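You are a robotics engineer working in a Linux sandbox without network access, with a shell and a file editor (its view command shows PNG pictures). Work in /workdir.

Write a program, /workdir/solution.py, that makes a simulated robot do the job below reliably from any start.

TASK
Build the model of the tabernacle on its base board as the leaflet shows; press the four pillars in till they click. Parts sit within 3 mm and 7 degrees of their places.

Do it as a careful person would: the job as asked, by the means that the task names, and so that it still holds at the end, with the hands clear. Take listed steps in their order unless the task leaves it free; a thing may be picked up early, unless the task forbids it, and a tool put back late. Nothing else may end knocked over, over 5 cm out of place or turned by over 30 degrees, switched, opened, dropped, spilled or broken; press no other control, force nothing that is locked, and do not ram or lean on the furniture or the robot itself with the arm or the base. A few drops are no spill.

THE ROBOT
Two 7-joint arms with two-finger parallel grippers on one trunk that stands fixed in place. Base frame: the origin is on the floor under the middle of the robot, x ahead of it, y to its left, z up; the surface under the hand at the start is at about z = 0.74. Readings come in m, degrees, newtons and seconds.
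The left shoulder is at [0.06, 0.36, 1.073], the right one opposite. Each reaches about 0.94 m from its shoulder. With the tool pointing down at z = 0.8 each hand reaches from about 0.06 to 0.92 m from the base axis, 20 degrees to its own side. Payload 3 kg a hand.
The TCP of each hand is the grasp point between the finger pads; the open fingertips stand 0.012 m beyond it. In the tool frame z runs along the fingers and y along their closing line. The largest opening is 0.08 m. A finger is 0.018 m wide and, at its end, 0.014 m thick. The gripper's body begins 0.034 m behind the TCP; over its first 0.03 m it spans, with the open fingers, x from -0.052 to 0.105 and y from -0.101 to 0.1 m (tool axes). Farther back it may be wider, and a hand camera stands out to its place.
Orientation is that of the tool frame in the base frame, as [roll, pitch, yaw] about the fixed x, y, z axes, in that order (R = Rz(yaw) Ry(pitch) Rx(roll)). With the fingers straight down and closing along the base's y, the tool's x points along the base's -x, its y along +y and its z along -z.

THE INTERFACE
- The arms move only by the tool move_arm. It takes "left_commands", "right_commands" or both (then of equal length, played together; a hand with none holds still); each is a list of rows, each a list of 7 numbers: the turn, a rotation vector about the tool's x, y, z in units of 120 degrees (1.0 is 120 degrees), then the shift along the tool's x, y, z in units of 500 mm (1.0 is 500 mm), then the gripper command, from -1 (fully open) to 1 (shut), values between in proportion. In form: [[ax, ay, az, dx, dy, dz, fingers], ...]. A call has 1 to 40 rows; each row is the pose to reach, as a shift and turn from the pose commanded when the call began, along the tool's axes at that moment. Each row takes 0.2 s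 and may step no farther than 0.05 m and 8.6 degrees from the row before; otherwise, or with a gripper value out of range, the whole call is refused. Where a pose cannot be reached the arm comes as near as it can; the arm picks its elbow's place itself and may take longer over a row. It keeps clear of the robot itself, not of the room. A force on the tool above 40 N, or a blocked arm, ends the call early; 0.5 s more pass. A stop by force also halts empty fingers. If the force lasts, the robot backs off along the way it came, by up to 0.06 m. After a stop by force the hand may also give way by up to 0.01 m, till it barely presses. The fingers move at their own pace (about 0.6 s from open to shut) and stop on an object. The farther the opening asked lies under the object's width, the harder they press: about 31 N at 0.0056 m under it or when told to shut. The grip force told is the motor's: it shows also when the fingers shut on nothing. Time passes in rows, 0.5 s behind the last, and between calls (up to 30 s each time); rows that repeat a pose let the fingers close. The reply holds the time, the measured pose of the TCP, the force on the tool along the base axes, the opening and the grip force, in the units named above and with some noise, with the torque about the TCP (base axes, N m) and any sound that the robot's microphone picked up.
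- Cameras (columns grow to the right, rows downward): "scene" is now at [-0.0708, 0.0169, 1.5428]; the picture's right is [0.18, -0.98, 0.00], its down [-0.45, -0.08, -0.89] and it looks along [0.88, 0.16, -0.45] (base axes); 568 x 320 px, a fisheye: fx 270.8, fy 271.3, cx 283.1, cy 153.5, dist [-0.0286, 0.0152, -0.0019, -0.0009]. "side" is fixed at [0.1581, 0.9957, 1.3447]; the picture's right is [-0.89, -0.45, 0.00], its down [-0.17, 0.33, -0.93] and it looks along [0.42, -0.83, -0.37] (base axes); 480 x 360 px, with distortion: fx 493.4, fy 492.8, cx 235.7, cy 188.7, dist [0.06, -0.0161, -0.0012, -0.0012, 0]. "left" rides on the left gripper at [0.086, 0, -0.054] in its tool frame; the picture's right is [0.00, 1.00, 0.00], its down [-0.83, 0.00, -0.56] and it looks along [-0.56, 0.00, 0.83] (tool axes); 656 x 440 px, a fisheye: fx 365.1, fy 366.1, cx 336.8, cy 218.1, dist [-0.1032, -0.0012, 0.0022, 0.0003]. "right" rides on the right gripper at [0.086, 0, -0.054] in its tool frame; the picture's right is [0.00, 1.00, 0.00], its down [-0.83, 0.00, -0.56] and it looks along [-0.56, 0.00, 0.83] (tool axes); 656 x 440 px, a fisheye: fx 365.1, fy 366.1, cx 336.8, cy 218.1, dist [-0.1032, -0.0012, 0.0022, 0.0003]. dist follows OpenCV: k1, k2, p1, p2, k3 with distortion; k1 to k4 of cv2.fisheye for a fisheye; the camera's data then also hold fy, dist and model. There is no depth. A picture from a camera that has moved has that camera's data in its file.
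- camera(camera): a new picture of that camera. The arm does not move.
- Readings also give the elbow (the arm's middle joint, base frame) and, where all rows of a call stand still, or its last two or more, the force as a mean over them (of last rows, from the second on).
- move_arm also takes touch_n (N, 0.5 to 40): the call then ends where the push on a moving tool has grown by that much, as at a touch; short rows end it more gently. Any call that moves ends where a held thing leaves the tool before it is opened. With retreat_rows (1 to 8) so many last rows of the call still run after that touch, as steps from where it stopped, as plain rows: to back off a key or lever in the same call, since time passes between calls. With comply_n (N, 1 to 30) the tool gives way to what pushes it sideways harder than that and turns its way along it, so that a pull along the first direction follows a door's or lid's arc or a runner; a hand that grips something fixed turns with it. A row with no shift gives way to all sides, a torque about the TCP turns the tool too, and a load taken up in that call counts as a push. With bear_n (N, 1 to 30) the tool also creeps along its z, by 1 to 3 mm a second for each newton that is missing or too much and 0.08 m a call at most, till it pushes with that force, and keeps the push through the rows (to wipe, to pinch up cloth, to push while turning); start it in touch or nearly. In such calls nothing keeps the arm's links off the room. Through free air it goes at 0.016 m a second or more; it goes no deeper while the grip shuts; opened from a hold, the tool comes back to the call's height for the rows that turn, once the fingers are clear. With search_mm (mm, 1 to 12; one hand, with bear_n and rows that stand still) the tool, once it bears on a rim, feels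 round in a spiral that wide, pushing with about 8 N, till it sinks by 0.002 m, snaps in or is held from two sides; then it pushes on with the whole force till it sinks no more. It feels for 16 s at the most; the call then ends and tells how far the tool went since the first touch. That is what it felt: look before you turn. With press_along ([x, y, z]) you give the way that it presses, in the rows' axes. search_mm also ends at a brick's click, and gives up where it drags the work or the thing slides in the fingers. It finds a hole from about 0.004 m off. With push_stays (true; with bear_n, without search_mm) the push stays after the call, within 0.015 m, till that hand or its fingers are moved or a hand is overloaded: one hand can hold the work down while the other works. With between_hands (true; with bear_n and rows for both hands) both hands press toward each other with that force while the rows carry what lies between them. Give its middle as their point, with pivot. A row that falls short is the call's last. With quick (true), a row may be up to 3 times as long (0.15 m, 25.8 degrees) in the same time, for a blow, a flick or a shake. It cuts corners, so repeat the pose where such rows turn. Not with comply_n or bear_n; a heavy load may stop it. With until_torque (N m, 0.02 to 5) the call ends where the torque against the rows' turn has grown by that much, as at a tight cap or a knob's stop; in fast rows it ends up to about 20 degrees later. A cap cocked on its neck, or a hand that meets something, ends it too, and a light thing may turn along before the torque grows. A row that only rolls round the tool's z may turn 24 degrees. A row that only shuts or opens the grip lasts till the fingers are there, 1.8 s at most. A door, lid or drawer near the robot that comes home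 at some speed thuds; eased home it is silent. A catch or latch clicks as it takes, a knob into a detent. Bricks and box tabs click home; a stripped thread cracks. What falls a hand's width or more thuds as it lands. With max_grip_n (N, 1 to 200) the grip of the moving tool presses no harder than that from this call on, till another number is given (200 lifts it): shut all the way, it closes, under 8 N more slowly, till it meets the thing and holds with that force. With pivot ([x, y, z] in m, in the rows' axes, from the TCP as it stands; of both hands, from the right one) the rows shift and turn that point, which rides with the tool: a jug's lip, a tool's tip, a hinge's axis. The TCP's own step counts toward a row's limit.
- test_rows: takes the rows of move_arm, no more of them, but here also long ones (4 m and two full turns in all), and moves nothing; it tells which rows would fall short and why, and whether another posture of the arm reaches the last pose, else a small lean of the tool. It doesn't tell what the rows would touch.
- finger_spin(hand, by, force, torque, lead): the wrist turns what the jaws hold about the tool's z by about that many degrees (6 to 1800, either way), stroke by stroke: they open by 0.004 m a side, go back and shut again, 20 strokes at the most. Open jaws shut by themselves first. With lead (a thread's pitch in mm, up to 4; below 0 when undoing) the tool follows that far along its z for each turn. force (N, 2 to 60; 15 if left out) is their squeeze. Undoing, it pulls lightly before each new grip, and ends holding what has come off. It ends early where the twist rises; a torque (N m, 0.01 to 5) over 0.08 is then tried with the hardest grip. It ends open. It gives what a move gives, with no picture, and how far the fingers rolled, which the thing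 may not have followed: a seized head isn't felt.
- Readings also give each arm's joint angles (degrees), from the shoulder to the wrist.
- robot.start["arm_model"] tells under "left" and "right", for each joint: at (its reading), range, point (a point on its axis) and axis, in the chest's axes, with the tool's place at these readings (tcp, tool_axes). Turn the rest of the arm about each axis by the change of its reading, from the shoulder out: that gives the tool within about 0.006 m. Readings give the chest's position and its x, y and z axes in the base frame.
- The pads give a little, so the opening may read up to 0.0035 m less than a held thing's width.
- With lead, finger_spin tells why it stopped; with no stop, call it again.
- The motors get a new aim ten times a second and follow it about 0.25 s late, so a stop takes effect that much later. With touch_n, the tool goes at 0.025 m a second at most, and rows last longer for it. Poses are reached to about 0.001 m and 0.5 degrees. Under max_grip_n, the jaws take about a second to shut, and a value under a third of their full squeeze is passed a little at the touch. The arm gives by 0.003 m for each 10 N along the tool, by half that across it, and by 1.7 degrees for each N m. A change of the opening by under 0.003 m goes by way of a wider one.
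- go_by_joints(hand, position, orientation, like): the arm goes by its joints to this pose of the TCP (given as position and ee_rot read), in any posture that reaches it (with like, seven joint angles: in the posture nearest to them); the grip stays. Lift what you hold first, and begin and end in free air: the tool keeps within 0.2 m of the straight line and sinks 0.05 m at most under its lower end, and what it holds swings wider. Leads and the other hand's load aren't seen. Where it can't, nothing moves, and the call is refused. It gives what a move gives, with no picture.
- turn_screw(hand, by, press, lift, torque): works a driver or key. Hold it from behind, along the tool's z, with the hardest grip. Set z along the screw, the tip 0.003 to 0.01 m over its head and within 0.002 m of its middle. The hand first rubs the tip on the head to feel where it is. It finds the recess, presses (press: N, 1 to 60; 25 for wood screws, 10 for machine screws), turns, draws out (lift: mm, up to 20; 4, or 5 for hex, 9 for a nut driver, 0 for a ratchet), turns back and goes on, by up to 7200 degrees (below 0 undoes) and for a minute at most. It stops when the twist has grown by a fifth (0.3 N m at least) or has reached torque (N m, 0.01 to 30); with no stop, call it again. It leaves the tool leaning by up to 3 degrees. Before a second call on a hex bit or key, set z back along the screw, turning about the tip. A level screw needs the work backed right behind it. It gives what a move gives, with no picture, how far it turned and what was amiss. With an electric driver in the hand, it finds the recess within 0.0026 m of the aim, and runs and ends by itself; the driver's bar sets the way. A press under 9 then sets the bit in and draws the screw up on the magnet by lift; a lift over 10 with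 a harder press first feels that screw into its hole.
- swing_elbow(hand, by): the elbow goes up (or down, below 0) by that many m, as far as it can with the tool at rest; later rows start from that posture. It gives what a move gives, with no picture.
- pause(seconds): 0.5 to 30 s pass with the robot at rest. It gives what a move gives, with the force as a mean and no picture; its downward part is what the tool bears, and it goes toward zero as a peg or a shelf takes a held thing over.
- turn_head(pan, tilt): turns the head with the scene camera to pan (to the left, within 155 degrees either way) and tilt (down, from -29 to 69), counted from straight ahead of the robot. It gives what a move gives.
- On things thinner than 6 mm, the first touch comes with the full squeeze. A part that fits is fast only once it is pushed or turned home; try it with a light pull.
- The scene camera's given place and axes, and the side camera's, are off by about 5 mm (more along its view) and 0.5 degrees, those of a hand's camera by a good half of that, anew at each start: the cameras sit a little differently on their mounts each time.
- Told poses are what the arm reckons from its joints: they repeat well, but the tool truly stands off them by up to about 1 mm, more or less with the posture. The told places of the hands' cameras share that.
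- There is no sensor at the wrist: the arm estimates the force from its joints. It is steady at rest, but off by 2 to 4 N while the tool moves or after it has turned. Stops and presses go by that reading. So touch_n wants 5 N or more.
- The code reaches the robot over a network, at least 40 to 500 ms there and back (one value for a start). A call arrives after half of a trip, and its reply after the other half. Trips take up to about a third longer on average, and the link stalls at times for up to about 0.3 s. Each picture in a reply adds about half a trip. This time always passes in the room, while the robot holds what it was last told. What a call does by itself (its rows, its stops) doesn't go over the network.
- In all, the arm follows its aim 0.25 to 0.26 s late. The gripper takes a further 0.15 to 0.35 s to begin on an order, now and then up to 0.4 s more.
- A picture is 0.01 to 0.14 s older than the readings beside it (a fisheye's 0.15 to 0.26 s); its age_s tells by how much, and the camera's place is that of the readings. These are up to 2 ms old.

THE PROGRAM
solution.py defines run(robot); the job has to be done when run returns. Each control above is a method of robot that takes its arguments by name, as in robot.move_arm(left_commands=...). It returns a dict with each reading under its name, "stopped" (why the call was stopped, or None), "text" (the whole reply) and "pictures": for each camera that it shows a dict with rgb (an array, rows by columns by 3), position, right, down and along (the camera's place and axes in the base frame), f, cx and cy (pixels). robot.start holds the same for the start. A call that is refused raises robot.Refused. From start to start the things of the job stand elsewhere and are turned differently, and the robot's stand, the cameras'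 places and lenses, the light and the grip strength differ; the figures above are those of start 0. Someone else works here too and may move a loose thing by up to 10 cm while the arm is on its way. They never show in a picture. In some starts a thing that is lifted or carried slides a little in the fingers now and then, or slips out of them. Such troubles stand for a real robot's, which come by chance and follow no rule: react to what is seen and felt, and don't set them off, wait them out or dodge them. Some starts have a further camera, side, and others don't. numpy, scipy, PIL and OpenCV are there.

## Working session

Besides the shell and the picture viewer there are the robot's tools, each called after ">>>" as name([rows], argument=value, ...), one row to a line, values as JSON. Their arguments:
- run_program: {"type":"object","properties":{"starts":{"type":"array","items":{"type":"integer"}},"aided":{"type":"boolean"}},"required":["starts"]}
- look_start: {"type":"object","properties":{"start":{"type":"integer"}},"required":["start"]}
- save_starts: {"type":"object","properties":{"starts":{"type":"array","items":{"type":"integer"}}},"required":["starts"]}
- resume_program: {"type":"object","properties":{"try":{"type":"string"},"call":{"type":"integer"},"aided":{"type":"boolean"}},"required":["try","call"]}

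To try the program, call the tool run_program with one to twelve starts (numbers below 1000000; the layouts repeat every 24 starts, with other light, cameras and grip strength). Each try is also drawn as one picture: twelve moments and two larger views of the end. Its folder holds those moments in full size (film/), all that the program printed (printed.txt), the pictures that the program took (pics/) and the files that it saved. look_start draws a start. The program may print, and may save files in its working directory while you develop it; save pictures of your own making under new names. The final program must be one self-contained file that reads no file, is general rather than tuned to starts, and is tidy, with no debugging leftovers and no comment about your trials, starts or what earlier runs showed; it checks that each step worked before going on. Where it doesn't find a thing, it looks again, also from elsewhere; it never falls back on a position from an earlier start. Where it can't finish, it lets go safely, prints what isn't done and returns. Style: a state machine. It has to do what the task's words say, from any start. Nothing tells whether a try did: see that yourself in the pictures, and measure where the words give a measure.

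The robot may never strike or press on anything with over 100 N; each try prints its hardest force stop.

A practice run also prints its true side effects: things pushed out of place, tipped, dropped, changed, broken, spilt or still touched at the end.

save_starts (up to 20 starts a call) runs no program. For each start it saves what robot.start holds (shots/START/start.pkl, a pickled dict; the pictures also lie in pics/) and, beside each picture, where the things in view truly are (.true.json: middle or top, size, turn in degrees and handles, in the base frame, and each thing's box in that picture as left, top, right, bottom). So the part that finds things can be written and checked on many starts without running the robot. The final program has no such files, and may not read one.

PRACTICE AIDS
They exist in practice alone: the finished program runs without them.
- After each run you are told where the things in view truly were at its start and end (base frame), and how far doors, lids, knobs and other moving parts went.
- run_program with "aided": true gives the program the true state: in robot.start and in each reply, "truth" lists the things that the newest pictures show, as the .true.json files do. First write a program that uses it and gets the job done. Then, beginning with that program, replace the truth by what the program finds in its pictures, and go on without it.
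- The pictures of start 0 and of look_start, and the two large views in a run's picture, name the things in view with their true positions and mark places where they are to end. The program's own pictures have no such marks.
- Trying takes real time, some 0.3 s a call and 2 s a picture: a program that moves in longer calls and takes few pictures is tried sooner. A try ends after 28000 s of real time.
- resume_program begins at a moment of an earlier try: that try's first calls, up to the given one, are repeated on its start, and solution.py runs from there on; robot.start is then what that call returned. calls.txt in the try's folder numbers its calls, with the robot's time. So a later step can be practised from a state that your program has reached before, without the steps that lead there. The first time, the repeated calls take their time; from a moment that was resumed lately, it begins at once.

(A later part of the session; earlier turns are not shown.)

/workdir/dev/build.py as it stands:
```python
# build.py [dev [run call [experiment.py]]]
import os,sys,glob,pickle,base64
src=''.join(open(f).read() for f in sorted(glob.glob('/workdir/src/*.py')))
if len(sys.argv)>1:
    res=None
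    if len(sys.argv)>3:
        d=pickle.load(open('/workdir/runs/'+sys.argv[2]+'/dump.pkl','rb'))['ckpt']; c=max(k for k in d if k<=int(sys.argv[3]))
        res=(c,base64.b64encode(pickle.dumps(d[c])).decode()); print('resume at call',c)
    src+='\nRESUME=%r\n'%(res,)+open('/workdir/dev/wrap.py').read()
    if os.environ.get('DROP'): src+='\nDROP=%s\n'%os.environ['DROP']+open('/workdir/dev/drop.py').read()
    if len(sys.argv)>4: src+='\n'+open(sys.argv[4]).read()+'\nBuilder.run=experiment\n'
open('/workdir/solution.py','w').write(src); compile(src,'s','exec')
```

```bash
cd /workdir; cat src/h_builder.py
```

```text
# ---------------------------------------------------------------- the state machine

# How far a held thing may be off from where it was gripped.
FIRM = spread_of((0.8, 0.25, 0.5), (0.3, 0.7, 0.35))
SLIPPED = spread_of((3, 0.3, 3), (0.3, 6, 0.4))
TWISTED = spread_of((0.5, 0.5, 0.4), (0.4, 0.4, 5))

# Where a thing is felt down, one place after the other, in mm along and across its seat.
ON_RIM = (0, 4.5)
FEELING_ROUND = [(0, 0), (-1.2, 0), (1.2, 0), (0, -0.9), (0, 0.9), ON_RIM, (0, 0), (-2.2, 0), (2.2, 0),
                 (-1.4, -0.8), (1.4, 0.8), (-1.4, 0.8), (1.4, -0.8)]


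def viewpoint(point, distance, elevation, yaw, roll=0):
    """The tool's pose at which its camera looks at the point from that far, that steeply and that way."""
    tool = turn('z', yaw) @ turn('y', elevation - 90 + CAMERA_SLANT) @ turn('x', roll) @ DOWN
    sight = apply(tool @ turn('y', -CAMERA_SLANT), UP)
    return shift(*point - distance * sight - apply(tool, CAMERA_AT)) @ tool


class State(enum.Enum):
    SURVEY = 'survey'
    CALIBRATE = 'calibrate'
    INVENTORY = 'inventory'
    CHOOSE = 'choose'
    SEARCH = 'search'
    APPROACH = 'approach'
    GRASP = 'grasp'
    SLIDE = 'slide'
    DRAG = 'drag'
    LIFT = 'lift'
    CARRY = 'carry'
    ALIGN = 'align'
    INSERT = 'insert'
    PRESS = 'press'
    RELEASE = 'release'
    CHECK = 'check'
    RECOVER = 'recover'
    SECURE = 'secure'
    INSPECT = 'inspect'
    FINISH = 'finish'


class Builder:
    """Each state is a method that does its step, checks it and returns the next state."""

    def __init__(self, robot):
        self.sounds = []
        self.arms = self.right, self.left = Arm(robot, 'right', self.sounds), Arm(robot, 'left', self.sounds)
        self.scene, self.seats, self.views, self.touches = Scene(), leaflet_seats(), [], []
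        self.planner = Planner(self.scene, self.arms)
        self.preparations = {4: BOARD, 5: RACK}
        self.move = self.held = self.taken = self.sought = self.worksite = None
        self.troubles = self.setbacks = self.heard = 0

    def run(self):
        state = State.SURVEY
        while state is not State.FINISH and self.setbacks < 25:
            try:
                state = getattr(self, state.value)()
            except Dropped:
                state = self.setback(f'the {self.move.thing.kind.name} left the hand', State.RECOVER)
            except (Blocked, ValueError) as reason:
                state = self.setback(f'a step ended early: {reason}', State.RECOVER if self.move else state)
        self.finish()

    def setback(self, what, state):
        print(what)
        self.setbacks += 1
        return state

    # ---- getting about

    def travel(self, arm, target, load=None):
        """Takes an arm to a pose by a clear way, with the other arm at rest; says whether there is such a way."""
        way = plan_way(arm, target, self.scene.obstacles(), load)
        if way is None:
            return False
        other = self.left if arm is self.right else self.right
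        if target is not arm.rest and apart(other.pose, other.rest)[0] > 0.02 and not self.travel(other, other.rest):
            return False
        for pose, joints in way:
            if max(np.divide(apart(arm.pose, pose), (2 * MM, 1))) > 1:
                arm.swing(pose, joints)
        return True

    def look_from(self, arm, tools):
        """A view from the first of the poses that the arm can safely reach, as a list; empty if there is none."""
        hand, obstacles = HAND + finger_boxes(WIDEST), self.scene.obstacles()
        for tool in tools:
            if hand.clearance(tool, obstacles)[0] > 0.012 and self.travel(arm, tool):
                return [arm.look()]
        return []

    def look_down(self, arm, x, y):
        points = [np.array([x - back, y, TABLE_TOP]) for back in (0, 0.03, 0.06, 0.1)]
        return self.look_from(arm, [viewpoint(point, 0.3, 90, 180) for point in points])

    def look_ahead(self, arm, x, y):
        return self.look_from(arm, [viewpoint(np.array([x, y, TABLE_TOP]), 0.33, 65, 0)])

    def look_round(self, point):
        """Close views of a point from up to three sides."""
        views = []
        for side in (0, 90, -90, 180):
            if len(views) < 3:
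                views += self.look_from(self.left if point[1] > 0 else self.right, [
                    viewpoint(point, distance, elevation, side + more)
                    for distance in (0.15, 0.19, 0.24) for elevation in (55, 75) for more in (0, -30, 30)])
        return views

    def hover(self, tool, load=None):
        """The pose over this one from which the hand and its load can leave or arrive sideways."""
        opening = self.move.opening
        boxes = finger_boxes(opening) + load if load else Boxes.of([(0, 0, 18, opening / MM, 0, 12)])
        tools = np.array([shift(z=rise) @ tool for rise in np.arange(0.015, 0.2, 0.005)])
        return tools[np.argmax(boxes.clearance(tools, self.scene.obstacles()) > 0.012)]

    # ---- getting to know the scene

    def survey(self):
        """Looks over the table, each time from a little elsewhere, and finds it, the board and the leaflet."""
        self.scene = self.planner.scene = scene = Scene()
        self.views = []
        more = 0.025 * (0, 1, -1)[self.setbacks % 3]
        for arm, y in ((self.left, 0.08), (self.right, -0.15), (self.right, -0.36)):
            self.views += self.look_ahead(arm, 0.64 + more, y + more)
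        if not scene.find_table(self.views):
            return self.setback('the table is not found', State.SURVEY)
        (front, right), left = scene.low, scene.high[1]
        for arm, x, y in ((self.right, 0.27, right + 0.19), (self.right, 0.15, right + 0.43),
                          (self.left, 0.29, left - 0.06), (self.left, 0.13, left - 0.08)):
            self.views += self.look_down(arm, front + x + more, y + more)
        views = self.views
        if not (scene.find_table(views) and scene.find_stand(views, BOARD) and scene.find_leaflet(views)):
            return self.setback('the board or the leaflet is not found', State.SURVEY)
        return State.CALIBRATE

    def calibrate(self):
        """Finds how each camera sits on its hand, from views of the board from many sides."""
        board = self.scene.one(BOARD)
        for arm, aside, doubt, angles in (
                (self.right, -0.02, spread_of((8, 8, 2), (0.1, 0.1, 2)),
                 ((85, 150, 0), (56, 80, 0), (35, 0, 0), (56, 0, 25), (56, 0, -25), (75, 0, 0), (56, -80, 0))),
                (self.left, 0.1, spread_of((2, 2, 1), (0.1, 0.1, 0.2)),
                 ((85, 150, 0), (50, 60, 0), (35, 0, 0), (56, 0, -25), (75, 0, 0), (56, -80, 0)))):
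            point = board.pose[:3, 3] + (-0.015, aside, BOARD_TOP * MM)
            views = [view for view in self.views if view.side == arm.side and np.linalg.norm(view.eye - point) < 0.4]
            for angle in angles:
                views += self.look_from(arm, [viewpoint(point + (-back, 0, 0), distance, *angle)
                                              for back in (0, 0.04, 0.08) for distance in (0.18, 0.2, 0.22, 0.25)])
            mount, pose, quality = calibrate(views, board.body, doubt, [self.scene.table])
            if quality < 0.65:
                return self.setback(f'the {arm.side} camera does not see the board as expected', State.SURVEY)
            arm.mount, board.pose = mount, pose
            for view in self.views:
                view.pose = view.told @ mount if view.side == arm.side else view.pose
        return State.INVENTORY

    def inventory(self):
        """Finds the rack, the holder and the small parts."""
        scene = self.scene
        scene.find_table(self.views)
        scene.find_leaflet(self.views)
        if not all(scene.find_stand(self.views, kind) for kind in (RACK, HOLDER)):
            return self.setback('the rack or the holder is not found', State.SURVEY)
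        scene.things += [Thing(kind, None) for kind in FURNITURE if not scene.all(kind)]
        scene.find_furniture(self.views)
        scene.unknown = Boxes.of([])
        for thing in scene.present():
            thing.home = thing.pose
        return State.CHOOSE

    def search(self):
        """Looks for a thing that is not where it should be: round that place, all over the table, and all anew."""
        scene, (thing, near) = self.scene, self.sought
        if thing.kind not in LOADS:
            thing.pose = thing.host = thing.place = None
        ceiling = scene.top + thing.kind.height + BOARD_TOP * MM
        scene.unknown = Boxes.of([(*near[:2] / MM, 260, 260, 0, ceiling / MM)])
        for arm in self.arms:
            if finger_boxes(arm.gap).clearance(arm.pose, scene.unknown)[0] < 0:
                arm.step(shift(z=min(0.12, ceiling + 0.02 - arm.pose[2, 3])) @ arm.pose)
        (front, right), left = scene.low, scene.high[1]
        places = np.array([near[:2], (front + 0.1, right + 0.2), (front + 0.1, left - 0.4), (front + 0.1, left - 0.15),
                           (front + 0.3, right + 0.14), (front + 0.25, left - 0.4), (front + 0.3, left - 0.1)])
        for aside in (0, (0.03, 0.06)):
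            views, tried = [], []
            for x, y in places + aside:
                arm, y = self.left if y > 0 else self.right, np.clip(y, right + 0.14, left)
                views += self.look_down(arm, x, y) + self.look_ahead(arm, x, y)
                if views and (self.find_stand(thing, views) if thing.kind in LOADS
                              else self.find_part(thing, views, near, tried)):
                    scene.unknown = Boxes.of([])
                    return State.CHOOSE
        return self.setback(f'the {thing.kind.name} is not found', State.FINISH)

    def find_stand(self, stand, views):
        """Finds a stand anew. Where someone else has put it is its home from then on."""
        before = stand.pose
        found = self.scene.find_leaflet(views) if stand.kind is LEAFLET else self.scene.find_stand(views, stand.kind)
        stand.home = stand.pose @ inverse(before) @ stand.home
        return found

    def find_part(self, thing, views, near, tried):
        """Looks closely at the places not yet tried where the views show its colours, and where it was last."""
        scene = self.scene
        goals = [goals[0] for goals in self.planner.stand_places(thing)]
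        goals += [Goal(seat.spot, scene.one(seat.host), seat.depth) for seat in self.open_seats()
                  if seat.kind is thing.kind and (seat.host is BOARD or scene.one(seat.host).seat)]
        for place in scene.strays(scene.evidence(views), thing.kind) + [near]:
            if thing.pose is None and all(np.linalg.norm((place - other)[:2]) > 0.04 for other in tried):
                tried.append(place)
                close = self.look_round(np.r_[place[:2], scene.top + 0.02])
                scene.recognise((close + views[::-1])[:3], thing, place, goals)
        return thing.pose is not None

    def seek(self, thing, near):
        self.move, self.sought = None, (thing, near)
        return State.SEARCH

    # ---- one move of one thing

    def open_seats(self):
        return [seat for seat in self.seats if all(thing.seat is not seat for thing in self.scene.things)]

    def loose_pillars(self):
        """How many of the pillars in the board have been heard to spring out again."""
        seated = sum(pillar.seat is not None for pillar in self.scene.all(PILLAR))
        return seated - self.sounds.count('snap') + self.sounds.count('pop')

    def choose(self):
        """Picks the next move."""
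        scene, seats = self.scene, self.open_seats()
        self.move, self.troubles = None, 0
        for thing in scene.things:
            if thing.pose is None:
                return self.seek(thing, scene.one(BOARD).pose[:3, 3])
        if self.loose_pillars() > 0:
            return State.SECURE
        self.move = self.planner.pick_up() or self.planner.push_home()
        if self.move or not seats:
            return State.APPROACH if self.move else State.INSPECT
        if seats[0].step in self.preparations:
            self.move = self.planner.draw_near(self.preparations[seats[0].step])
        if not self.move:
            self.preparations.pop(seats[0].step, None)
            moves = (self.planner.next_move(seat) for seat in seats if seat.step == seats[0].step)
            self.move = first_of(moves) or self.planner.make_room()
        stuck = [thing for thing in scene.fallen() + scene.waiting(seats[0].kind)
                 if not thing.host and thing.detours < 6]
        self.move = self.move or first_of(map(self.planner.drag, stuck))
        if not self.move:
            return self.setback(f'no way is found to fit the {seats[0].kind.name}', State.FINISH)
        return State.APPROACH

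    def approach(self):
        """Goes over the thing and sees that it is still there."""
        scene, move, arm, thing = self.scene, self.move, self.move.arm, self.move.thing
        if move.width is None:
            return State.DRAG
        arm.open(min(arm.opening, move.opening))
        if not self.travel(arm, self.hover(thing.pose @ move.grip)):
            raise Blocked('no clear way to the thing')
        arm.open(move.opening)
        before, views = thing.pose, [arm.look()]
        if not scene.confirm(views, thing):
            lost = thing if thing.host and scene.refine(views, thing.root) else thing.root
            return self.setback(f'the {lost.kind.name} is not where it was', self.seek(lost, before[:3, 3]))
        for other in scene.riders(scene.one(RACK)):
            if other.host and other is not thing and np.linalg.norm((other.pose - thing.pose)[:2, 3]) < 0.045:
                scene.refine(views, other)
        tool = thing.pose @ move.grip
        (cost,), (opening,) = entry_cost(tool[None], np.array([move.width]), scene.obstacles([thing]))
        distance, angle = apart(before, thing.pose)
        if distance > 5 * MM or angle > 10 or np.isinf(cost):
            return self.setback(f'the {thing.kind.name} does not stand as it was seen', State.CHOOSE)
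        move.opening = opening
        arm.open(opening)
        return State.GRASP

    def grasp(self):
        """Lowers the open fingers round the thing, centres them by a close view and shuts them."""
        move, arm, thing = self.move, self.move.arm, self.move.thing
        tool = thing.pose @ move.grip
        rise = UP if thing.kind in FURNITURE else unit(UP - tool[2, 1] * tool[:3, 1])
        roomy = move.opening > move.width + 6 * MM
        arm.move(shift(*(arm.pose - tool)[2, 3] * rise) @ tool, 0.05, None if roomy else np.zeros(3))
        if arm.feel(tool, speed=0.025) > 2.5 * MM:
            raise Blocked(f'the fingers do not get round the {thing.kind.name}')
        if not self.scene.confirm([arm.look()], thing, 2.5):
            arm.move(self.hover(tool))
            return self.setback(f'the {thing.kind.name} is not between the fingers', self.seek(thing.root, tool[:3, 3]))
        arm.move(thing.pose @ move.grip, 0.02, np.zeros(3))
        if thing.kind not in PUSHED and not arm.shut(move.width if move.goal.seat else 0, move.width):
            raise Blocked(f'the grip on the {thing.kind.name} is not as it should be')
        return State.SLIDE if move.slides else State.LIFT

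    def slide(self):
        """Slides a stand over the table, lets go of it and sees where it has come to."""
        move, arm, stand = self.move, self.move.arm, self.move.thing.root
        start = arm.pose
        try:
            arm.move(shift(*move.way) @ start, 0.012)
        finally:
            self.scene.move(stand, shift(*(arm.pose - start)[:2, 3]) @ stand.pose)
        if move.thing.kind in PUSHED:
            arm.move(shift(*-0.005 * unit(move.way)) @ arm.pose)
        arm.open(move.width + RELEASE)
        arm.move(self.hover(arm.pose))
        if not self.scene.confirm([arm.look()], stand, 7):
            return self.seek(stand, stand.pose[:3, 3])
        now = min([seat.step for seat in self.open_seats()], default=np.inf)
        self.preparations = {step: kind for step, kind in self.preparations.items()
                             if kind is not stand.kind or step > now}
        return State.CHOOSE

    def fingertip_to(self, move, above):
        """Brings the end of a finger so high over the top of a thing."""
        tool = move.thing.pose @ move.grip
        move.arm.open(move.opening)
        if not self.travel(move.arm, shift(z=0.025) @ tool):
            raise Blocked(f'no clear way to the {move.thing.kind.name}')
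        move.arm.move(shift(z=above) @ tool, 0.05, np.zeros(3))

    def drag(self):
        """Drags a part by its top with a fingertip that bears lightly on it, and looks where it has come to."""
        move, arm, thing = self.move, self.move.arm, self.move.thing
        thing.detours += 1
        self.fingertip_to(move, 5 * MM)
        start = arm.pose
        arm.feel(shift(z=-0.02) @ start, 6)
        arm.step(shift(*move.way) @ arm.pose, 0.015, bear_n=4, press_along=(-arm.pose[2, :3]).tolist())
        arm.move(shift(z=0.02 + (start - arm.pose)[2, 3]) @ arm.pose, 0.03)
        if thing.host and self.scene.confirm([arm.look()], thing):
            return State.CHOOSE
        return self.seek(thing, thing.body.centre + move.way)

    def load(self):
        return self.move.thing.kind.boxes.at(self.held)

    def aim(self, above=0.0, aside=(0, 0)):
        """The tool's pose that has the held thing so high over its goal and so many mm along and across it."""
        return shift(z=above) @ self.move.goal.pose @ spot_on(*aside, 0) @ inverse(self.held)

    def height(self):
        return (self.move.arm.pose @ self.held - self.move.goal.pose)[2, 3]

    def lead_point(self):
        """The point of the held thing that meets its seat first, in the tool's frame."""
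        kind, goal = self.move.thing.kind, self.move.goal
        heights = apply(goal.pose, kind.shape.corners)[:, 2]
        foot = kind.shape.corners[heights < heights.min() + 2 * MM].mean(0)
        return apply(self.held, BAR * MM * UP if goal.seat and kind in CURTAINS else foot)

    def sight(self, reach=2.5):
        """Looks where the goal's host is and how the thing lies in the hand."""
        view, host = self.move.arm.look(), self.move.goal.host
        load = Body(self.move.thing.kind.shape, view.tool @ self.held)
        if host and not self.scene.confirm([view], host, reach, [load]):
            raise Blocked(f'the {host.kind.name} is not where it was')
        self.sight_load(view)

    def sight_load(self, view):
        """Finds how the thing lies in the hand; it may have slid down in the fingers or turned between them."""
        kind, others, pose = self.move.thing.kind, self.scene.bodies(), view.tool @ self.taken
        if kind in WALLS and abs(self.held[1, 1]) > 0.9:
            inertia, sunk = 0 if self.held is self.taken else 3, (inverse(self.held) @ self.taken)[2, 3] / MM
            wall = Body(kind.shape, view.tool @ self.held)
            self.held = inverse(view.tool) @ by_planks(view, wall, others, inertia, sunk + 1.3)
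            return
        fit = Fit([view], Body(kind.shape, pose), others, FIRM, 1.8, view.tool)
        if fit.quality < 0.7:
            fits = [Fit([view], Body(kind.shape, shift(z=-drop * MM) @ pose), others, SLIPPED, 3.5, view.tool)
                    for drop in (0, 4, 8, 12)]
            fits.append(Fit([view], Body(kind.shape, pose), others, TWISTED, 1.8))
            moved = max(fits, key=lambda other: other.quality)
            if moved.quality > fit.quality + 0.12:
                fit, self.taken = moved, inverse(view.tool) @ moved.pose
        self.held = inverse(view.tool) @ fit.pose

    def unwedge(self, rack):
        """Sets the held panel upright if it leans away from the rack's middle; like that it would jam in its groove."""
        arm = self.move.arm
        groove, lean = groove_of(rack, arm.pose @ self.held)
        foot, outward = groove @ shift(z=4 * MM), np.copysign(1, (inverse(rack.pose) @ groove)[0, 3] + lean * MM)
        if lean * outward > 1:
            arm.move(about(foot, 'x', -lean - outward) @ arm.pose, 0.01, apply(inverse(arm.pose), foot[:3, 3]))

    def lift(self):
        """Draws the thing out of its host, and puts it back if the host comes along."""
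        move, arm, thing, scene = self.move, self.move.arm, self.move.thing, self.scene
        self.held = self.taken = inverse(move.grip)
        host, pose, thing.pose, thing.host, thing.place = thing.host, thing.pose, None, None, None
        if not host:
            return State.CARRY
        if host.kind is RACK:
            self.unwedge(host)
        start = arm.pose
        arm.move(shift(z=0.025) @ start, 0.03)
        views, load = [arm.look()], [Body(thing.kind.shape, arm.pose @ self.held)]
        stayed, raised = (scene.likeness(views, host, shift(z=rise) @ host.pose, arm.pose @ self.held, load)
                          for rise in (0, 0.022))
        if raised < stayed + 0.05:
            if thing.kind in WALLS and lean_of(pose) < 20:
                self.sight_load(views[0])
            return State.CARRY
        arm.feel(start)
        thing.failed_grips.append(move.grip)
        move.goal = Goal(inverse(host.pose) @ pose, host)
        return self.setback(f'the {host.kind.name} comes along with the {thing.kind.name}', State.RELEASE)

    def carry(self):
        """Raises the thing and brings it over its goal."""
        arm, self.touches = self.move.arm, []
        arm.move(self.hover(arm.pose, self.load()), 0.06)
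        if not self.travel(arm, self.hover(self.aim(), self.load()), self.load()):
            raise Blocked('no clear way to the goal')
        self.sight(2.5 if self.move.goal.seat and not self.troubles else 7)
        return State.ALIGN if self.move.goal.host else State.INSERT

    def align(self):
        """Lowers the thing to just over its goal and sets it true there by sight."""
        arm, above = self.move.arm, 3 * MM + self.move.goal.depth
        for _ in range(3):
            arm.move(self.aim(max(above, self.height())), 0.05)
            if self.height() > above + 2 * MM and arm.feel(self.aim(above), speed=0.025) > 0.02:
                break
            self.sight()
            distance, angle = apart(arm.pose @ self.held, shift(z=above) @ self.move.goal.pose)
            if distance < 2.2 * MM and angle < 2:
                break
        if self.height() > above + 6 * MM:
            raise Blocked(f'something is in the way of the {self.move.thing.kind.name}')
        return State.INSERT

    def insert(self):
        """Feels the thing down.

        It has gone in if it is seen to be deep enough, or comes much deeper than at an earlier touch. If it has not, it
        is tried a little aside, and once right on the rim to learn the height of that.
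        """
        move, arm, kind = self.move, self.move.arm, self.move.thing.kind
        depth, aside = move.goal.depth, FEELING_ROUND[len(self.touches) % len(FEELING_ROUND)]
        if move.goal.host and aside is not ON_RIM:
            arm.move(self.aim(depth + 2.5 * MM, aside), 0.03, self.lead_point())
        else:
            arm.move(self.aim(self.height(), aside), 0.05)
        self.heard, self.worksite = len(self.sounds), move.goal.pose
        hung = move.goal.seat and kind in CURTAINS
        lowest = depth - 2 * MM if hung else -4 * MM
        arm.feel(shift(z=lowest - self.height()) @ arm.pose, speed=0.009 if kind in WALLS else 0.012)
        if kind in WALLS:
            self.sight_load(arm.look())
        sunk = depth - apply(arm.pose @ self.held - move.goal.pose, kind.shape.corners)[:, 2].max()
        self.touches.append(arm.pose[2, 3])
        deeper = max(self.touches) - self.touches[-1]
        if move.goal.seat and kind is PILLAR and (sunk > 2.2 * MM or deeper > 3 * MM):
            return State.PRESS
        if not move.goal.host or (sunk > 0.8 * MM if hung else sunk > 0.55 * depth or deeper > 0.7 * depth):
            return State.RELEASE
        following = len(self.touches) % len(FEELING_ROUND)
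        if not following:
            raise Blocked(f'the {kind.name} does not go in')
        to_rim = FEELING_ROUND[following] is ON_RIM
        arm.move(shift(z=max(3 * MM, depth + 3 * MM - self.height() * (not to_rim))) @ arm.pose, 0.02)
        return State.INSERT if to_rim else State.ALIGN

    def press(self):
        """Presses a pillar home till it clicks."""
        arm = self.move.arm
        home = shift(z=-10 * MM) @ arm.pose
        for force in (12, 18, 26):
            if self.sounds[self.heard:][-1:] == ['snap']:
                break
            arm.feel(home, force)
        if self.sounds[self.heard:][-1:] == ['snap']:
            return State.RELEASE
        arm.move(self.aim(self.move.goal.depth + 3 * MM), 0.02)
        return self.setback('the pillar has not clicked', State.ALIGN if len(self.touches) < 3 else State.RECOVER)

    def release(self):
        move, arm, thing = self.move, self.move.arm, self.move.thing
        arm.open(move.width + RELEASE)
        thing.pose, thing.host, self.held = move.goal.pose, move.goal.host, None
        back = arm.pose @ shift(z=-0.026)
        if not move.goal.seat and HAND.clearance(back, self.scene.obstacles())[0] > 3 * MM:
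            arm.move(back, 0.03)
        arm.move(self.hover(arm.pose), 0.05)
        return State.CHECK

    def check(self):
        """Sees that the thing has stayed where it was put."""
        goal, thing, views = self.move.goal, self.move.thing, [self.move.arm.look()]
        if goal.seat and self.scene.confirm(views, goal.host, 2.5) and self.scene.sits(views, thing, goal.pose):
            thing.pose, thing.place = goal.pose, goal
            return State.CHOOSE
        if not self.scene.confirm(views, thing):
            return self.setback(f'the {thing.kind.name} is not where it was put', self.seek(thing, thing.pose[:3, 3]))
        thing.detours += not goal.seat
        return self.setback(f'the {thing.kind.name} does not sit right', State.CHOOSE) if goal.seat else State.CHOOSE

    def recover(self):
        """After a move that went wrong: tries it again, puts away what is held, or rises and looks for the thing."""
        move, arm, thing = self.move, self.move.arm, self.move.thing
        thing.failed_grips.append(move.grip)
        self.troubles += 1
        if self.held is not None and arm.width:
            if self.troubles > 1:
                move.goal = (self.troubles < 4 and self.planner.refuge(move, self.planner.stand_places(thing))
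                             or self.planner.refuge(move, self.planner.table_places(thing)))
            return State.CARRY if move.goal and self.troubles < 6 else State.FINISH
        near, self.held = arm.pose[:3, 3], None
        arm.open(max(arm.opening, move.opening))
        arm.step(shift(z=0.06) @ arm.pose)
        return self.seek(thing if thing.pose is None else thing.root, near)

    def poke(self, pillar, force):
        """Presses straight down on a pillar's pin with a fingertip."""
        move = self.planner.fingertip_on(pillar)
        if move:
            self.fingertip_to(move, 4 * MM)
            start = move.arm.pose
            move.arm.step(shift(z=-10 * MM) @ start, 0.008, touch_n=force)
            move.arm.move(shift(z=0.02) @ start, 0.03)

    def secure(self):
        """Presses the pillars by their pins, from the last place of work on, till those that sprang out click again."""
        pillars = sorted((pillar for pillar in self.scene.all(PILLAR) if pillar.seat),
                         key=lambda pillar: apart(pillar.pose, self.worksite)[0])
        for force, pillar in itertools.product((6, 9, 13), pillars):
            if self.loose_pillars() > 0:
                self.poke(pillar, force)
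        if self.loose_pillars() > 0:
            self.sounds += ['snap'] * self.loose_pillars()
            return self.setback('a pillar has not clicked again', State.CHOOSE)
        return State.CHOOSE

    def inspect(self):
        """Looks the finished model over from above."""
        scene, board, views = self.scene, self.scene.one(BOARD), []
        for u in (-0.11, 0.0, 0.11):
            point = np.r_[apply(board.pose, (u, 0, 0))[:2], scene.top]
            views += self.look_from(self.right, [viewpoint(point, 0.26, elevation, 0) for elevation in (85, 75, 65)])
        scene.confirm(views, board)
        for thing in scene.things:
            if thing.place and not scene.sits(views, thing, thing.place.pose):
                thing.place = None
                state = State.CHOOSE if scene.refine(views, thing) else self.seek(thing, thing.pose[:3, 3])
                return self.setback(f'the {thing.kind.name} does not sit right', state)
        return State.FINISH

    def finish(self):
        """Sets down what is still held, takes the hands away and tells what is not done."""
        for arm in self.arms:
            with contextlib.suppress(Blocked, Dropped):
                if arm.width:
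                    arm.feel(shift(z=self.scene.top - arm.pose[2, 3]) @ arm.pose, speed=0.025)
                    arm.open(arm.width + RELEASE)
                    arm.move(shift(z=0.08) @ arm.pose)
                self.travel(arm, arm.rest)
        if self.open_seats():
            print('not done:', ', '.join(seat.kind.name for seat in self.open_seats()))


def run(robot):
    Builder(robot).run()
```

```bash
cd /workdir; DROP="dict(steps=(4,5),on=(4,5),p=0.3,rise=0.85,seed=11,jit=1.5)" python3 dev/build.py dev
```

```text
(no output)
```

>>> run_program(starts=[62,26,33,55], aided=true)

```text
start 62: the program ran to its end; ended at 1112 s after 767 calls; force stops 0; side effects: none; picture: runs/045_start62/film.png
truly, at the start (base frame, m): model base board middle [0.756, -0.161, 0.755], turned -90.0 degrees; model ark middle [0.596, 0.055, 0.752], turned 78.0 degrees; winged ark lid middle [0.689, -0.389, 0.753], turned 162.0 degrees; incense altar middle [0.615, -0.276, 0.757], turned -86.0 degrees; showbread table middle [0.549, -0.28, 0.756], turned 139.0 degrees; seven-branched lampstand middle [0.747, -0.391, 0.764], turned -42.0 degrees; laver foot middle [0.645, -0.086, 0.753], turned 47.0 degrees; laver basin middle [0.567, -0.464, 0.749], turned -109.0 degrees; bronze altar middle [0.877, -0.499, 0.757], turned -77.0 degrees; fire grate middle [0.568, -0.343, 0.754], turned -80.0 degrees; end wall panel middle [0.757, 0.139, 0.783], turned -94.0 degrees; short wall panel middle [0.688, 0.144, 0.783], turned -94.0 degrees; short wall panel middle [0.792, 0.137, 0.783], turned -94.0 degrees; long wall panel middle [0.723, 0.142, 0.783], turned -94.0 degrees; long wall panel middle [0.827, 0.134, 0.783], turned -94.0 degrees; purple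 veil panel middle [0.862, 0.131, 0.78], turned -94.0 degrees
truly, at the end (base frame, m): model base board middle [0.715, -0.162, 0.755], turned -90.0 degrees; model ark middle [0.596, 0.055, 0.752], turned 78.0 degrees; winged ark lid middle [0.689, -0.389, 0.753], turned 162.0 degrees; incense altar middle [0.615, -0.276, 0.757], turned -86.0 degrees; showbread table middle [0.549, -0.28, 0.756], turned 139.0 degrees; seven-branched lampstand middle [0.747, -0.391, 0.764], turned -42.0 degrees; laver foot middle [0.567, -0.037, 0.753], turned 45.0 degrees; laver basin middle [0.567, -0.464, 0.749], turned -109.0 degrees; bronze altar middle [0.877, -0.499, 0.757], turned -77.0 degrees; fire grate middle [0.568, -0.343, 0.754], turned -80.0 degrees; end wall panel middle [0.717, 0.002, 0.798], turned 179.0 degrees; short wall panel middle [0.762, -0.037, 0.798], turned -90.0 degrees; short wall panel middle [0.67, -0.036, 0.798], turned -90.0 degrees; long wall panel middle [0.761, -0.15, 0.798], turned -90.0 degrees; long wall panel middle [0.669, -0.15, 0.798], turned -91.0 degrees; purple veil panel middle [0.75, 0.139, 0.781], turned -94.0 degrees
[151] drop pillar rise; [152] the pillar left the hand
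[243] drop pillar rise; [244] the pillar left the hand
[317] drop pillar rise; [318] the pillar left the hand
[386] drop pillar way; [387] the pillar left the hand
[578] drop end wall rise; [579] the end wall left the hand
[690] drop long wall rise; [691] the long wall left the hand
calls 767 sim 1112 s real 988 s open seats 0

start 26: the program ran to its end; ended at 1153 s after 648 calls; force stops 0; side effects: none; picture: runs/045_start26/film.png
truly, at the start (base frame, m): model base board middle [0.798, -0.198, 0.755], turned -89.0 degrees; model ark middle [0.621, -0.156, 0.752], turned 151.0 degrees; winged ark lid middle [0.657, -0.102, 0.753], turned 94.0 degrees; incense altar middle [0.669, -0.306, 0.757], turned -87.0 degrees; showbread table middle [0.627, -0.258, 0.756], turned -177.0 degrees; seven-branched lampstand middle [0.682, -0.037, 0.764], turned 55.0 degrees; laver foot middle [0.625, -0.012, 0.753], turned 116.0 degrees; laver basin middle [0.805, -0.58, 0.749], turned -13.0 degrees; bronze altar middle [0.796, -0.472, 0.757], turned 134.0 degrees; fire grate middle [0.676, -0.532, 0.754], turned -80.0 degrees; end wall panel middle [0.731, 0.081, 0.783], turned -83.0 degrees; short wall panel middle [0.662, 0.073, 0.783], turned -83.0 degrees; short wall panel middle [0.766, 0.085, 0.783], turned -83.0 degrees; long wall panel middle [0.697, 0.077, 0.783], turned -83.0 degrees; long wall panel middle [0.801, 0.089, 0.783], turned -83.0 degrees; purple veil panel middle [0.836, 0.093, 0.78], turned -83.0 degrees
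truly, at the end (base frame, m): model base board middle [0.778, -0.199, 0.755], turned -89.0 degrees; model ark middle [0.621, -0.156, 0.752], turned 151.0 degrees; winged ark lid middle [0.657, -0.102, 0.753], turned 94.0 degrees; incense altar middle [0.669, -0.306, 0.757], turned -87.0 degrees; showbread table middle [0.627, -0.258, 0.756], turned -177.0 degrees; seven-branched lampstand middle [0.66, -0.206, 0.764], turned 1.0 degrees; laver foot middle [0.625, -0.012, 0.753], turned 116.0 degrees; laver basin middle [0.805, -0.58, 0.749], turned -13.0 degrees; bronze altar middle [0.796, -0.472, 0.757], turned 134.0 degrees; fire grate middle [0.676, -0.532, 0.754], turned -80.0 degrees; end wall panel middle [0.776, -0.034, 0.798], turned -179.0 degrees; short wall panel middle [0.822, -0.072, 0.798], turned -89.0 degrees; short wall panel middle [0.73, -0.073, 0.798], turned -89.0 degrees; long wall panel middle [0.824, -0.186, 0.798], turned -89.0 degrees; long wall panel middle [0.732, -0.188, 0.798], turned -89.0 degrees; purple veil panel middle [0.686, 0.074, 0.78], turned -83.0 degrees
[179] drop pillar rise; [180] the pillar left the hand
[537] drop long wall rise; [538] the long wall left the hand
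[601] the long wall does not sit right
calls 648 sim 1152 s real 950 s open seats 0

start 33: the program ran to its end; ended at 1320 s after 829 calls; force stops 0; side effects: none; picture: runs/045_start33/film.png
truly, at the start (base frame, m): model base board middle [0.755, -0.158, 0.755], turned -90.0 degrees; model ark middle [0.607, -0.094, 0.752], turned 133.0 degrees; winged ark lid middle [0.766, -0.406, 0.753], turned 40.0 degrees; incense altar middle [0.621, -0.153, 0.757], turned 145.0 degrees; showbread table middle [0.604, -0.027, 0.756], turned 52.0 degrees; seven-branched lampstand middle [0.714, -0.443, 0.764], turned -43.0 degrees; laver foot middle [0.57, 0.102, 0.753], turned 154.0 degrees; laver basin middle [0.743, -0.519, 0.749], turned -151.0 degrees; bronze altar middle [0.668, -0.528, 0.757], turned -75.0 degrees; fire grate middle [0.849, -0.526, 0.754], turned 15.0 degrees; end wall panel middle [0.765, 0.113, 0.783], turned -90.0 degrees; short wall panel middle [0.695, 0.112, 0.783], turned -90.0 degrees; short wall panel middle [0.8, 0.113, 0.783], turned -90.0 degrees; long wall panel middle [0.73, 0.113, 0.783], turned -90.0 degrees; long wall panel middle [0.835, 0.114, 0.783], turned -90.0 degrees; purple veil panel middle [0.87, 0.114, 0.78], turned -90.0 degrees
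truly, at the end (base frame, m): model base board middle [0.714, -0.16, 0.755], turned -91.0 degrees; model ark middle [0.567, 0.009, 0.752], turned 178.0 degrees; winged ark lid middle [0.766, -0.406, 0.753], turned 40.0 degrees; incense altar middle [0.621, -0.153, 0.757], turned 145.0 degrees; showbread table middle [0.604, -0.027, 0.756], turned 52.0 degrees; seven-branched lampstand middle [0.714, -0.443, 0.764], turned -43.0 degrees; laver foot middle [0.567, -0.305, 0.753], turned 106.0 degrees; laver basin middle [0.743, -0.519, 0.749], turned -151.0 degrees; bronze altar middle [0.668, -0.528, 0.757], turned -75.0 degrees; fire grate middle [0.849, -0.526, 0.754], turned 15.0 degrees; end wall panel middle [0.718, 0.004, 0.798], turned 179.0 degrees; short wall panel middle [0.763, -0.034, 0.798], turned -91.0 degrees; short wall panel middle [0.671, -0.033, 0.798], turned -91.0 degrees; long wall panel middle [0.761, -0.149, 0.798], turned -91.0 degrees; long wall panel middle [0.668, -0.147, 0.798], turned 88.0 degrees; purple veil panel middle [0.746, 0.121, 0.78], turned -89.0 degrees
[148] drop pillar rise; [149] the pillar left the hand
[242] drop pillar rise; [243] the pillar left the hand
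[313] drop pillar rise; [314] the pillar left the hand
[378] drop pillar way; [379] the pillar left the hand
[457] the ark is not where it was
[612] drop end wall rise; [613] the end wall left the hand
[726] drop long wall rise; [727] the long wall left the hand
calls 829 sim 1320 s real 1170 s open seats 0

start 55: the program ran to its end; ended at 4407 s after 2218 calls; force stops 0; side effects: none; picture: runs/045_start55/film.png
truly, at the start (base frame, m): model base board middle [0.755, -0.208, 0.755], turned -90.0 degrees; model ark middle [0.616, -0.199, 0.752], turned 67.0 degrees; winged ark lid middle [0.785, -0.426, 0.753], turned 18.0 degrees; incense altar middle [0.612, -0.426, 0.757], turned -148.0 degrees; showbread table middle [0.59, -0.347, 0.756], turned 127.0 degrees; seven-branched lampstand middle [0.588, -0.029, 0.764], turned 44.0 degrees; laver foot middle [0.703, -0.003, 0.753], turned 87.0 degrees; laver basin middle [0.704, -0.587, 0.749], turned -4.0 degrees; bronze altar middle [0.793, -0.568, 0.757], turned 81.0 degrees; fire grate middle [0.607, -0.483, 0.754], turned -94.0 degrees; end wall panel middle [0.708, 0.081, 0.783], turned -84.0 degrees; short wall panel middle [0.638, 0.073, 0.783], turned -84.0 degrees; short wall panel middle [0.743, 0.084, 0.783], turned -84.0 degrees; long wall panel middle [0.673, 0.077, 0.783], turned -84.0 degrees; long wall panel middle [0.778, 0.088, 0.783], turned -84.0 degrees; purple veil panel middle [0.812, 0.092, 0.78], turned -84.0 degrees
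truly, at the end (base frame, m): model base board middle [0.712, -0.209, 0.755], turned -90.0 degrees; model ark middle [0.568, -0.129, 0.752], turned 90.0 degrees; winged ark lid middle [0.785, -0.426, 0.753], turned 18.0 degrees; incense altar middle [0.612, -0.426, 0.757], turned -148.0 degrees; showbread table middle [0.59, -0.347, 0.756], turned 127.0 degrees; seven-branched lampstand middle [0.588, -0.029, 0.764], turned 44.0 degrees; laver foot middle [0.703, -0.003, 0.753], turned 87.0 degrees; laver basin middle [0.704, -0.587, 0.749], turned -4.0 degrees; bronze altar middle [0.793, -0.568, 0.757], turned 81.0 degrees; fire grate middle [0.607, -0.483, 0.754], turned -94.0 degrees; end wall panel middle [0.713, -0.045, 0.798], turned 180.0 degrees; short wall panel middle [0.667, -0.083, 0.798], turned -90.0 degrees; short wall panel middle [0.759, -0.083, 0.798], turned -90.0 degrees; long wall panel middle [0.758, -0.196, 0.798], turned -90.0 degrees; long wall panel middle [0.704, 0.087, 0.783], turned -83.0 degrees; purple veil panel middle [0.737, 0.102, 0.781], turned -83.0 degrees
ed early: the fingers do not get round the long wall
[1236] a step ended early: the fingers do not get round the long wall
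[1266] a step ended early: the fingers do not get round the long wall
[1298] a step ended early: the fingers do not get round the long wall
[1322] a step ended early: the fingers do not get round the long wall
[1348] a step ended early: the fingers do not get round the long wall
[1380] a step ended early: the fingers do not get round the long wall
[1414] a step ended early: the fingers do not get round the long wall
[1442] a step ended early: the fingers do not get round the long wall
[1470] a step ended early: the fingers do not get round the long wall
[1502] a step ended early: the fingers do not get round the long wall
[1536] a step ended early: the fingers do not get round the long wall
[1563] a step ended early: the fingers do not get round the long wall
[1590] a step ended early: the fingers do not get round the long wall
[1619] a step ended early: the fingers do not get round the long wall
[1650] a step ended early: the fingers do not get round the long wall
[1677] a step ended early: the fingers do not get round the long wall
[1707] a step ended early: the fingers do not get round the long wall
[1745] a step ended early: the fingers do not get round the long wall
[1779] a step ended early: the fingers do not get round the long wall
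[1804] a step ended early: the fingers do not get round the long wall
[1830] a step ended early: the fingers do not get round the long wall
[1859] a step ended early: the fingers do not get round the long wall
[1889] a step ended early: the fingers do not get round the long wall
[1916] a step ended early: the fingers do not get round the long wall
[1943] a step ended early: the fingers do not get round the long wall
[1973] a step ended early: the fingers do not get round the long wall
[2000] a step ended early: the fingers do not get round the long wall
[2027] a step ended early: the fingers do not get round the long wall
[2051] a step ended early: the fingers do not get round the long wall
[2081] a step ended early: the fingers do not get round the long wall
[2117] a step ended early: the fingers do not get round the long wall
[2152] a step ended early: the fingers do not get round the long wall
[2180] a step ended early: the fingers do not get round the long wall
[2214] a step ended early: the fingers do not get round the long wall
not done: long wall
calls 2218 sim 4406 s real 4156 s open seats 1
```

```bash
cd /workdir; cp dev/sol_043.py solution.py; head -c 1500 runs/045_start55/printed.txt; grep -n "DROPPING\|RECOGNISED" runs/045_start55/log.txt | head -20; python3 dev/lg.py 045_start55 1205 1268 | cut -c1-220 | tail -60
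```

```text
[147] drop pillar rise; [148] the pillar left the hand
[210] drop pillar rise; [211] the pillar left the hand
[245] drop pillar rise; [246] the pillar left the hand
[378] drop pillar way; [379] the pillar left the hand
[527] drop end wall rise; [528] the end wall left the hand
[639] drop long wall rise; [640] the long wall left the hand
[701] a step ended early: the fingers do not get round the long wall
[727] a step ended early: the fingers do not get round the long wall
[755] a step ended early: the fingers do not get round the long wall
[782] a step ended early: the fingers do not get round the long wall
[806] a step ended early: the fingers do not get round the long wall
[834] a step ended early: the fingers do not get round the long wall
[861] a step ended early: the fingers do not get round the long wall
[886] a step ended early: the fingers do not get round the long wall
[917] a step ended early: the fingers do not get round the long wall
[951] a step ended early: the fingers do not get round the long wall
[980] a step ended early: the fingers do not get round the long wall
[1004] a step ended early: the fingers do not get round the long wall
[1034] a step ended early: the fingers do not get round the long wall
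[1066] a step ended early: the fingers do not get round the long wall
[1090] a step ended early: the fingers do not get round the long wall
[1116] a step ended early: the fingers do not get round the long wall
[1150] a step ended early: the fingers do not get ro100:DROPPING pillar rise 0.54 at [ 714.  -492.1  782.7]
126:RECOGNISED pillar (array([ 715.4, -481.1,  786.8]), 'lean 17', None) 7s []
184:DROPPING pillar rise 0.92 at [ 675.1 -473.2  794.5]
207:RECOGNISED pillar (array([ 673.7, -476.2,  788. ]), 'lean 1', 'pillar holder') 7s [('fire grate', [0.607, -0.483, 0.754])]
227:DROPPING pillar rise 0.22 at [ 698.  -531.5  773.4]
254:RECOGNISED pillar (array([ 698.8, -530.5,  787.9]), 'lean 0', 'pillar holder') 7s [('laver basin', [0.704, -0.587, 0.749])]
374:DROPPING pillar way 0.32 at [ 672.4 -434.8  782.3]
387:RECOGNISED pillar (array([ 671.9, -436. ,  785.8]), 'lean 0', None) 6s [('incense altar', [0.612, -0.426, 0.757])]
559:DROPPING end wall rise 0.92 at [646.7  73.3 797.6]
585:RECOGNISED end wall (array([647.9,  74.9, 782.8]), 'lean 0', 'panel rack') 19s [('end wall panel', [0.648, 0.075, 0.783]), ('long wall panel', [0.717, 0.081, 0.783])]
686:DROPPING long wall rise 0.43 at [714.5  81.7 782.8]
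718:RECOGNISED long wall (array([733.3,  83.6, 785.8]), 'lean 25', None) 20s [('laver foot', [0.703, -0.003, 0.753]), ('long wall panel', [0.733, 0.083, 0.785]), ('purple veil panel', [0.755, 0.085, 0.781]), ('red door screen', [0.788, 0.088, 0.78])]
768:RECOGNISED long wall (array([704.3,  88.1, 782.9]), 'lean 4', None) 19s [('long wall panel', [0.704, 0.088, 0.783]), ('purple veil panel', [0.737, 0.1, 0.781]), ('red door screen', [0.771, 0.097, 0.78])]
818:RECOGNISED long wall (array([704.2,  88. , 782.9]), 'lean 4', None) 20s [('long wall panel', [0.704, 0.088, 0.783]), ('purple veil panel', [0.733, 0.099, 0.781]), ('red door screen', [0.771, 0.097, 0.78])]
868:RECOGNISED long wall (array([704. ,  88.1, 782.9]), 'lean 4', None) 19s [('long wall panel', [0.704, 0.088, 0.783]), ('purple veil panel', [0.733, 0.099, 0.781]), ('red door screen', [0.771, 0.097, 0.78])]
923:RECOGNISED long wall (array([704.1,  88.1, 783.1]), 'lean 4', None) 19s [('long wall panel', [0.704, 0.087, 0.783]), ('purple veil panel', [0.733, 0.099, 0.781]), ('red door screen', [0.771, 0.097, 0.78])]
979:RECOGNISED long wall (array([704.3,  88.2, 782.9]), 'lean 4', None) 20s [('laver foot', [0.703, -0.003, 0.753]), ('long wall panel', [0.704, 0.087, 0.783]), ('purple veil panel', [0.733, 0.099, 0.781]), ('red door screen', [0.771, 0.097, 0.78])]
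1028:RECOGNISED long wall (array([704.3,  88.1, 782.9]), 'lean 4', None) 18s [('long wall panel', [0.704, 0.087, 0.783]), ('purple veil panel', [0.733, 0.099, 0.781]), ('red door screen', [0.771, 0.097, 0.78])]
1080:RECOGNISED long wall (array([704.1,  88.1, 782.7]), 'lean 4', None) 19s [('long wall panel', [0.704, 0.087, 0.783]), ('purple veil panel', [0.733, 0.099, 0.781]), ('red door screen', [0.771, 0.097, 0.78])]
1129:RECOGNISED long wall (array([704.2,  87.9, 782.6]), 'lean 4', None) 17s [('laver foot', [0.703, -0.003, 0.753]), ('long wall panel', [0.704, 0.087, 0.783]), ('purple veil panel', [0.733, 0.099, 0.781]), ('red door screen', [0.771, 0.097, 0.78])]
 RECOVER1212 SEARCH1213
1230 left long wall ASIDE cost 7.7 slant 4 !!SETBACK a step ended early: the fingers do not get round the long wall RECOVER1236 SEARCH1237
1254 right long wall ASIDE cost 7.8 slant 20 !!SETBACK a step ended early: the fingers do not get round the long wall RECOVER1266 SEARCH1267
```

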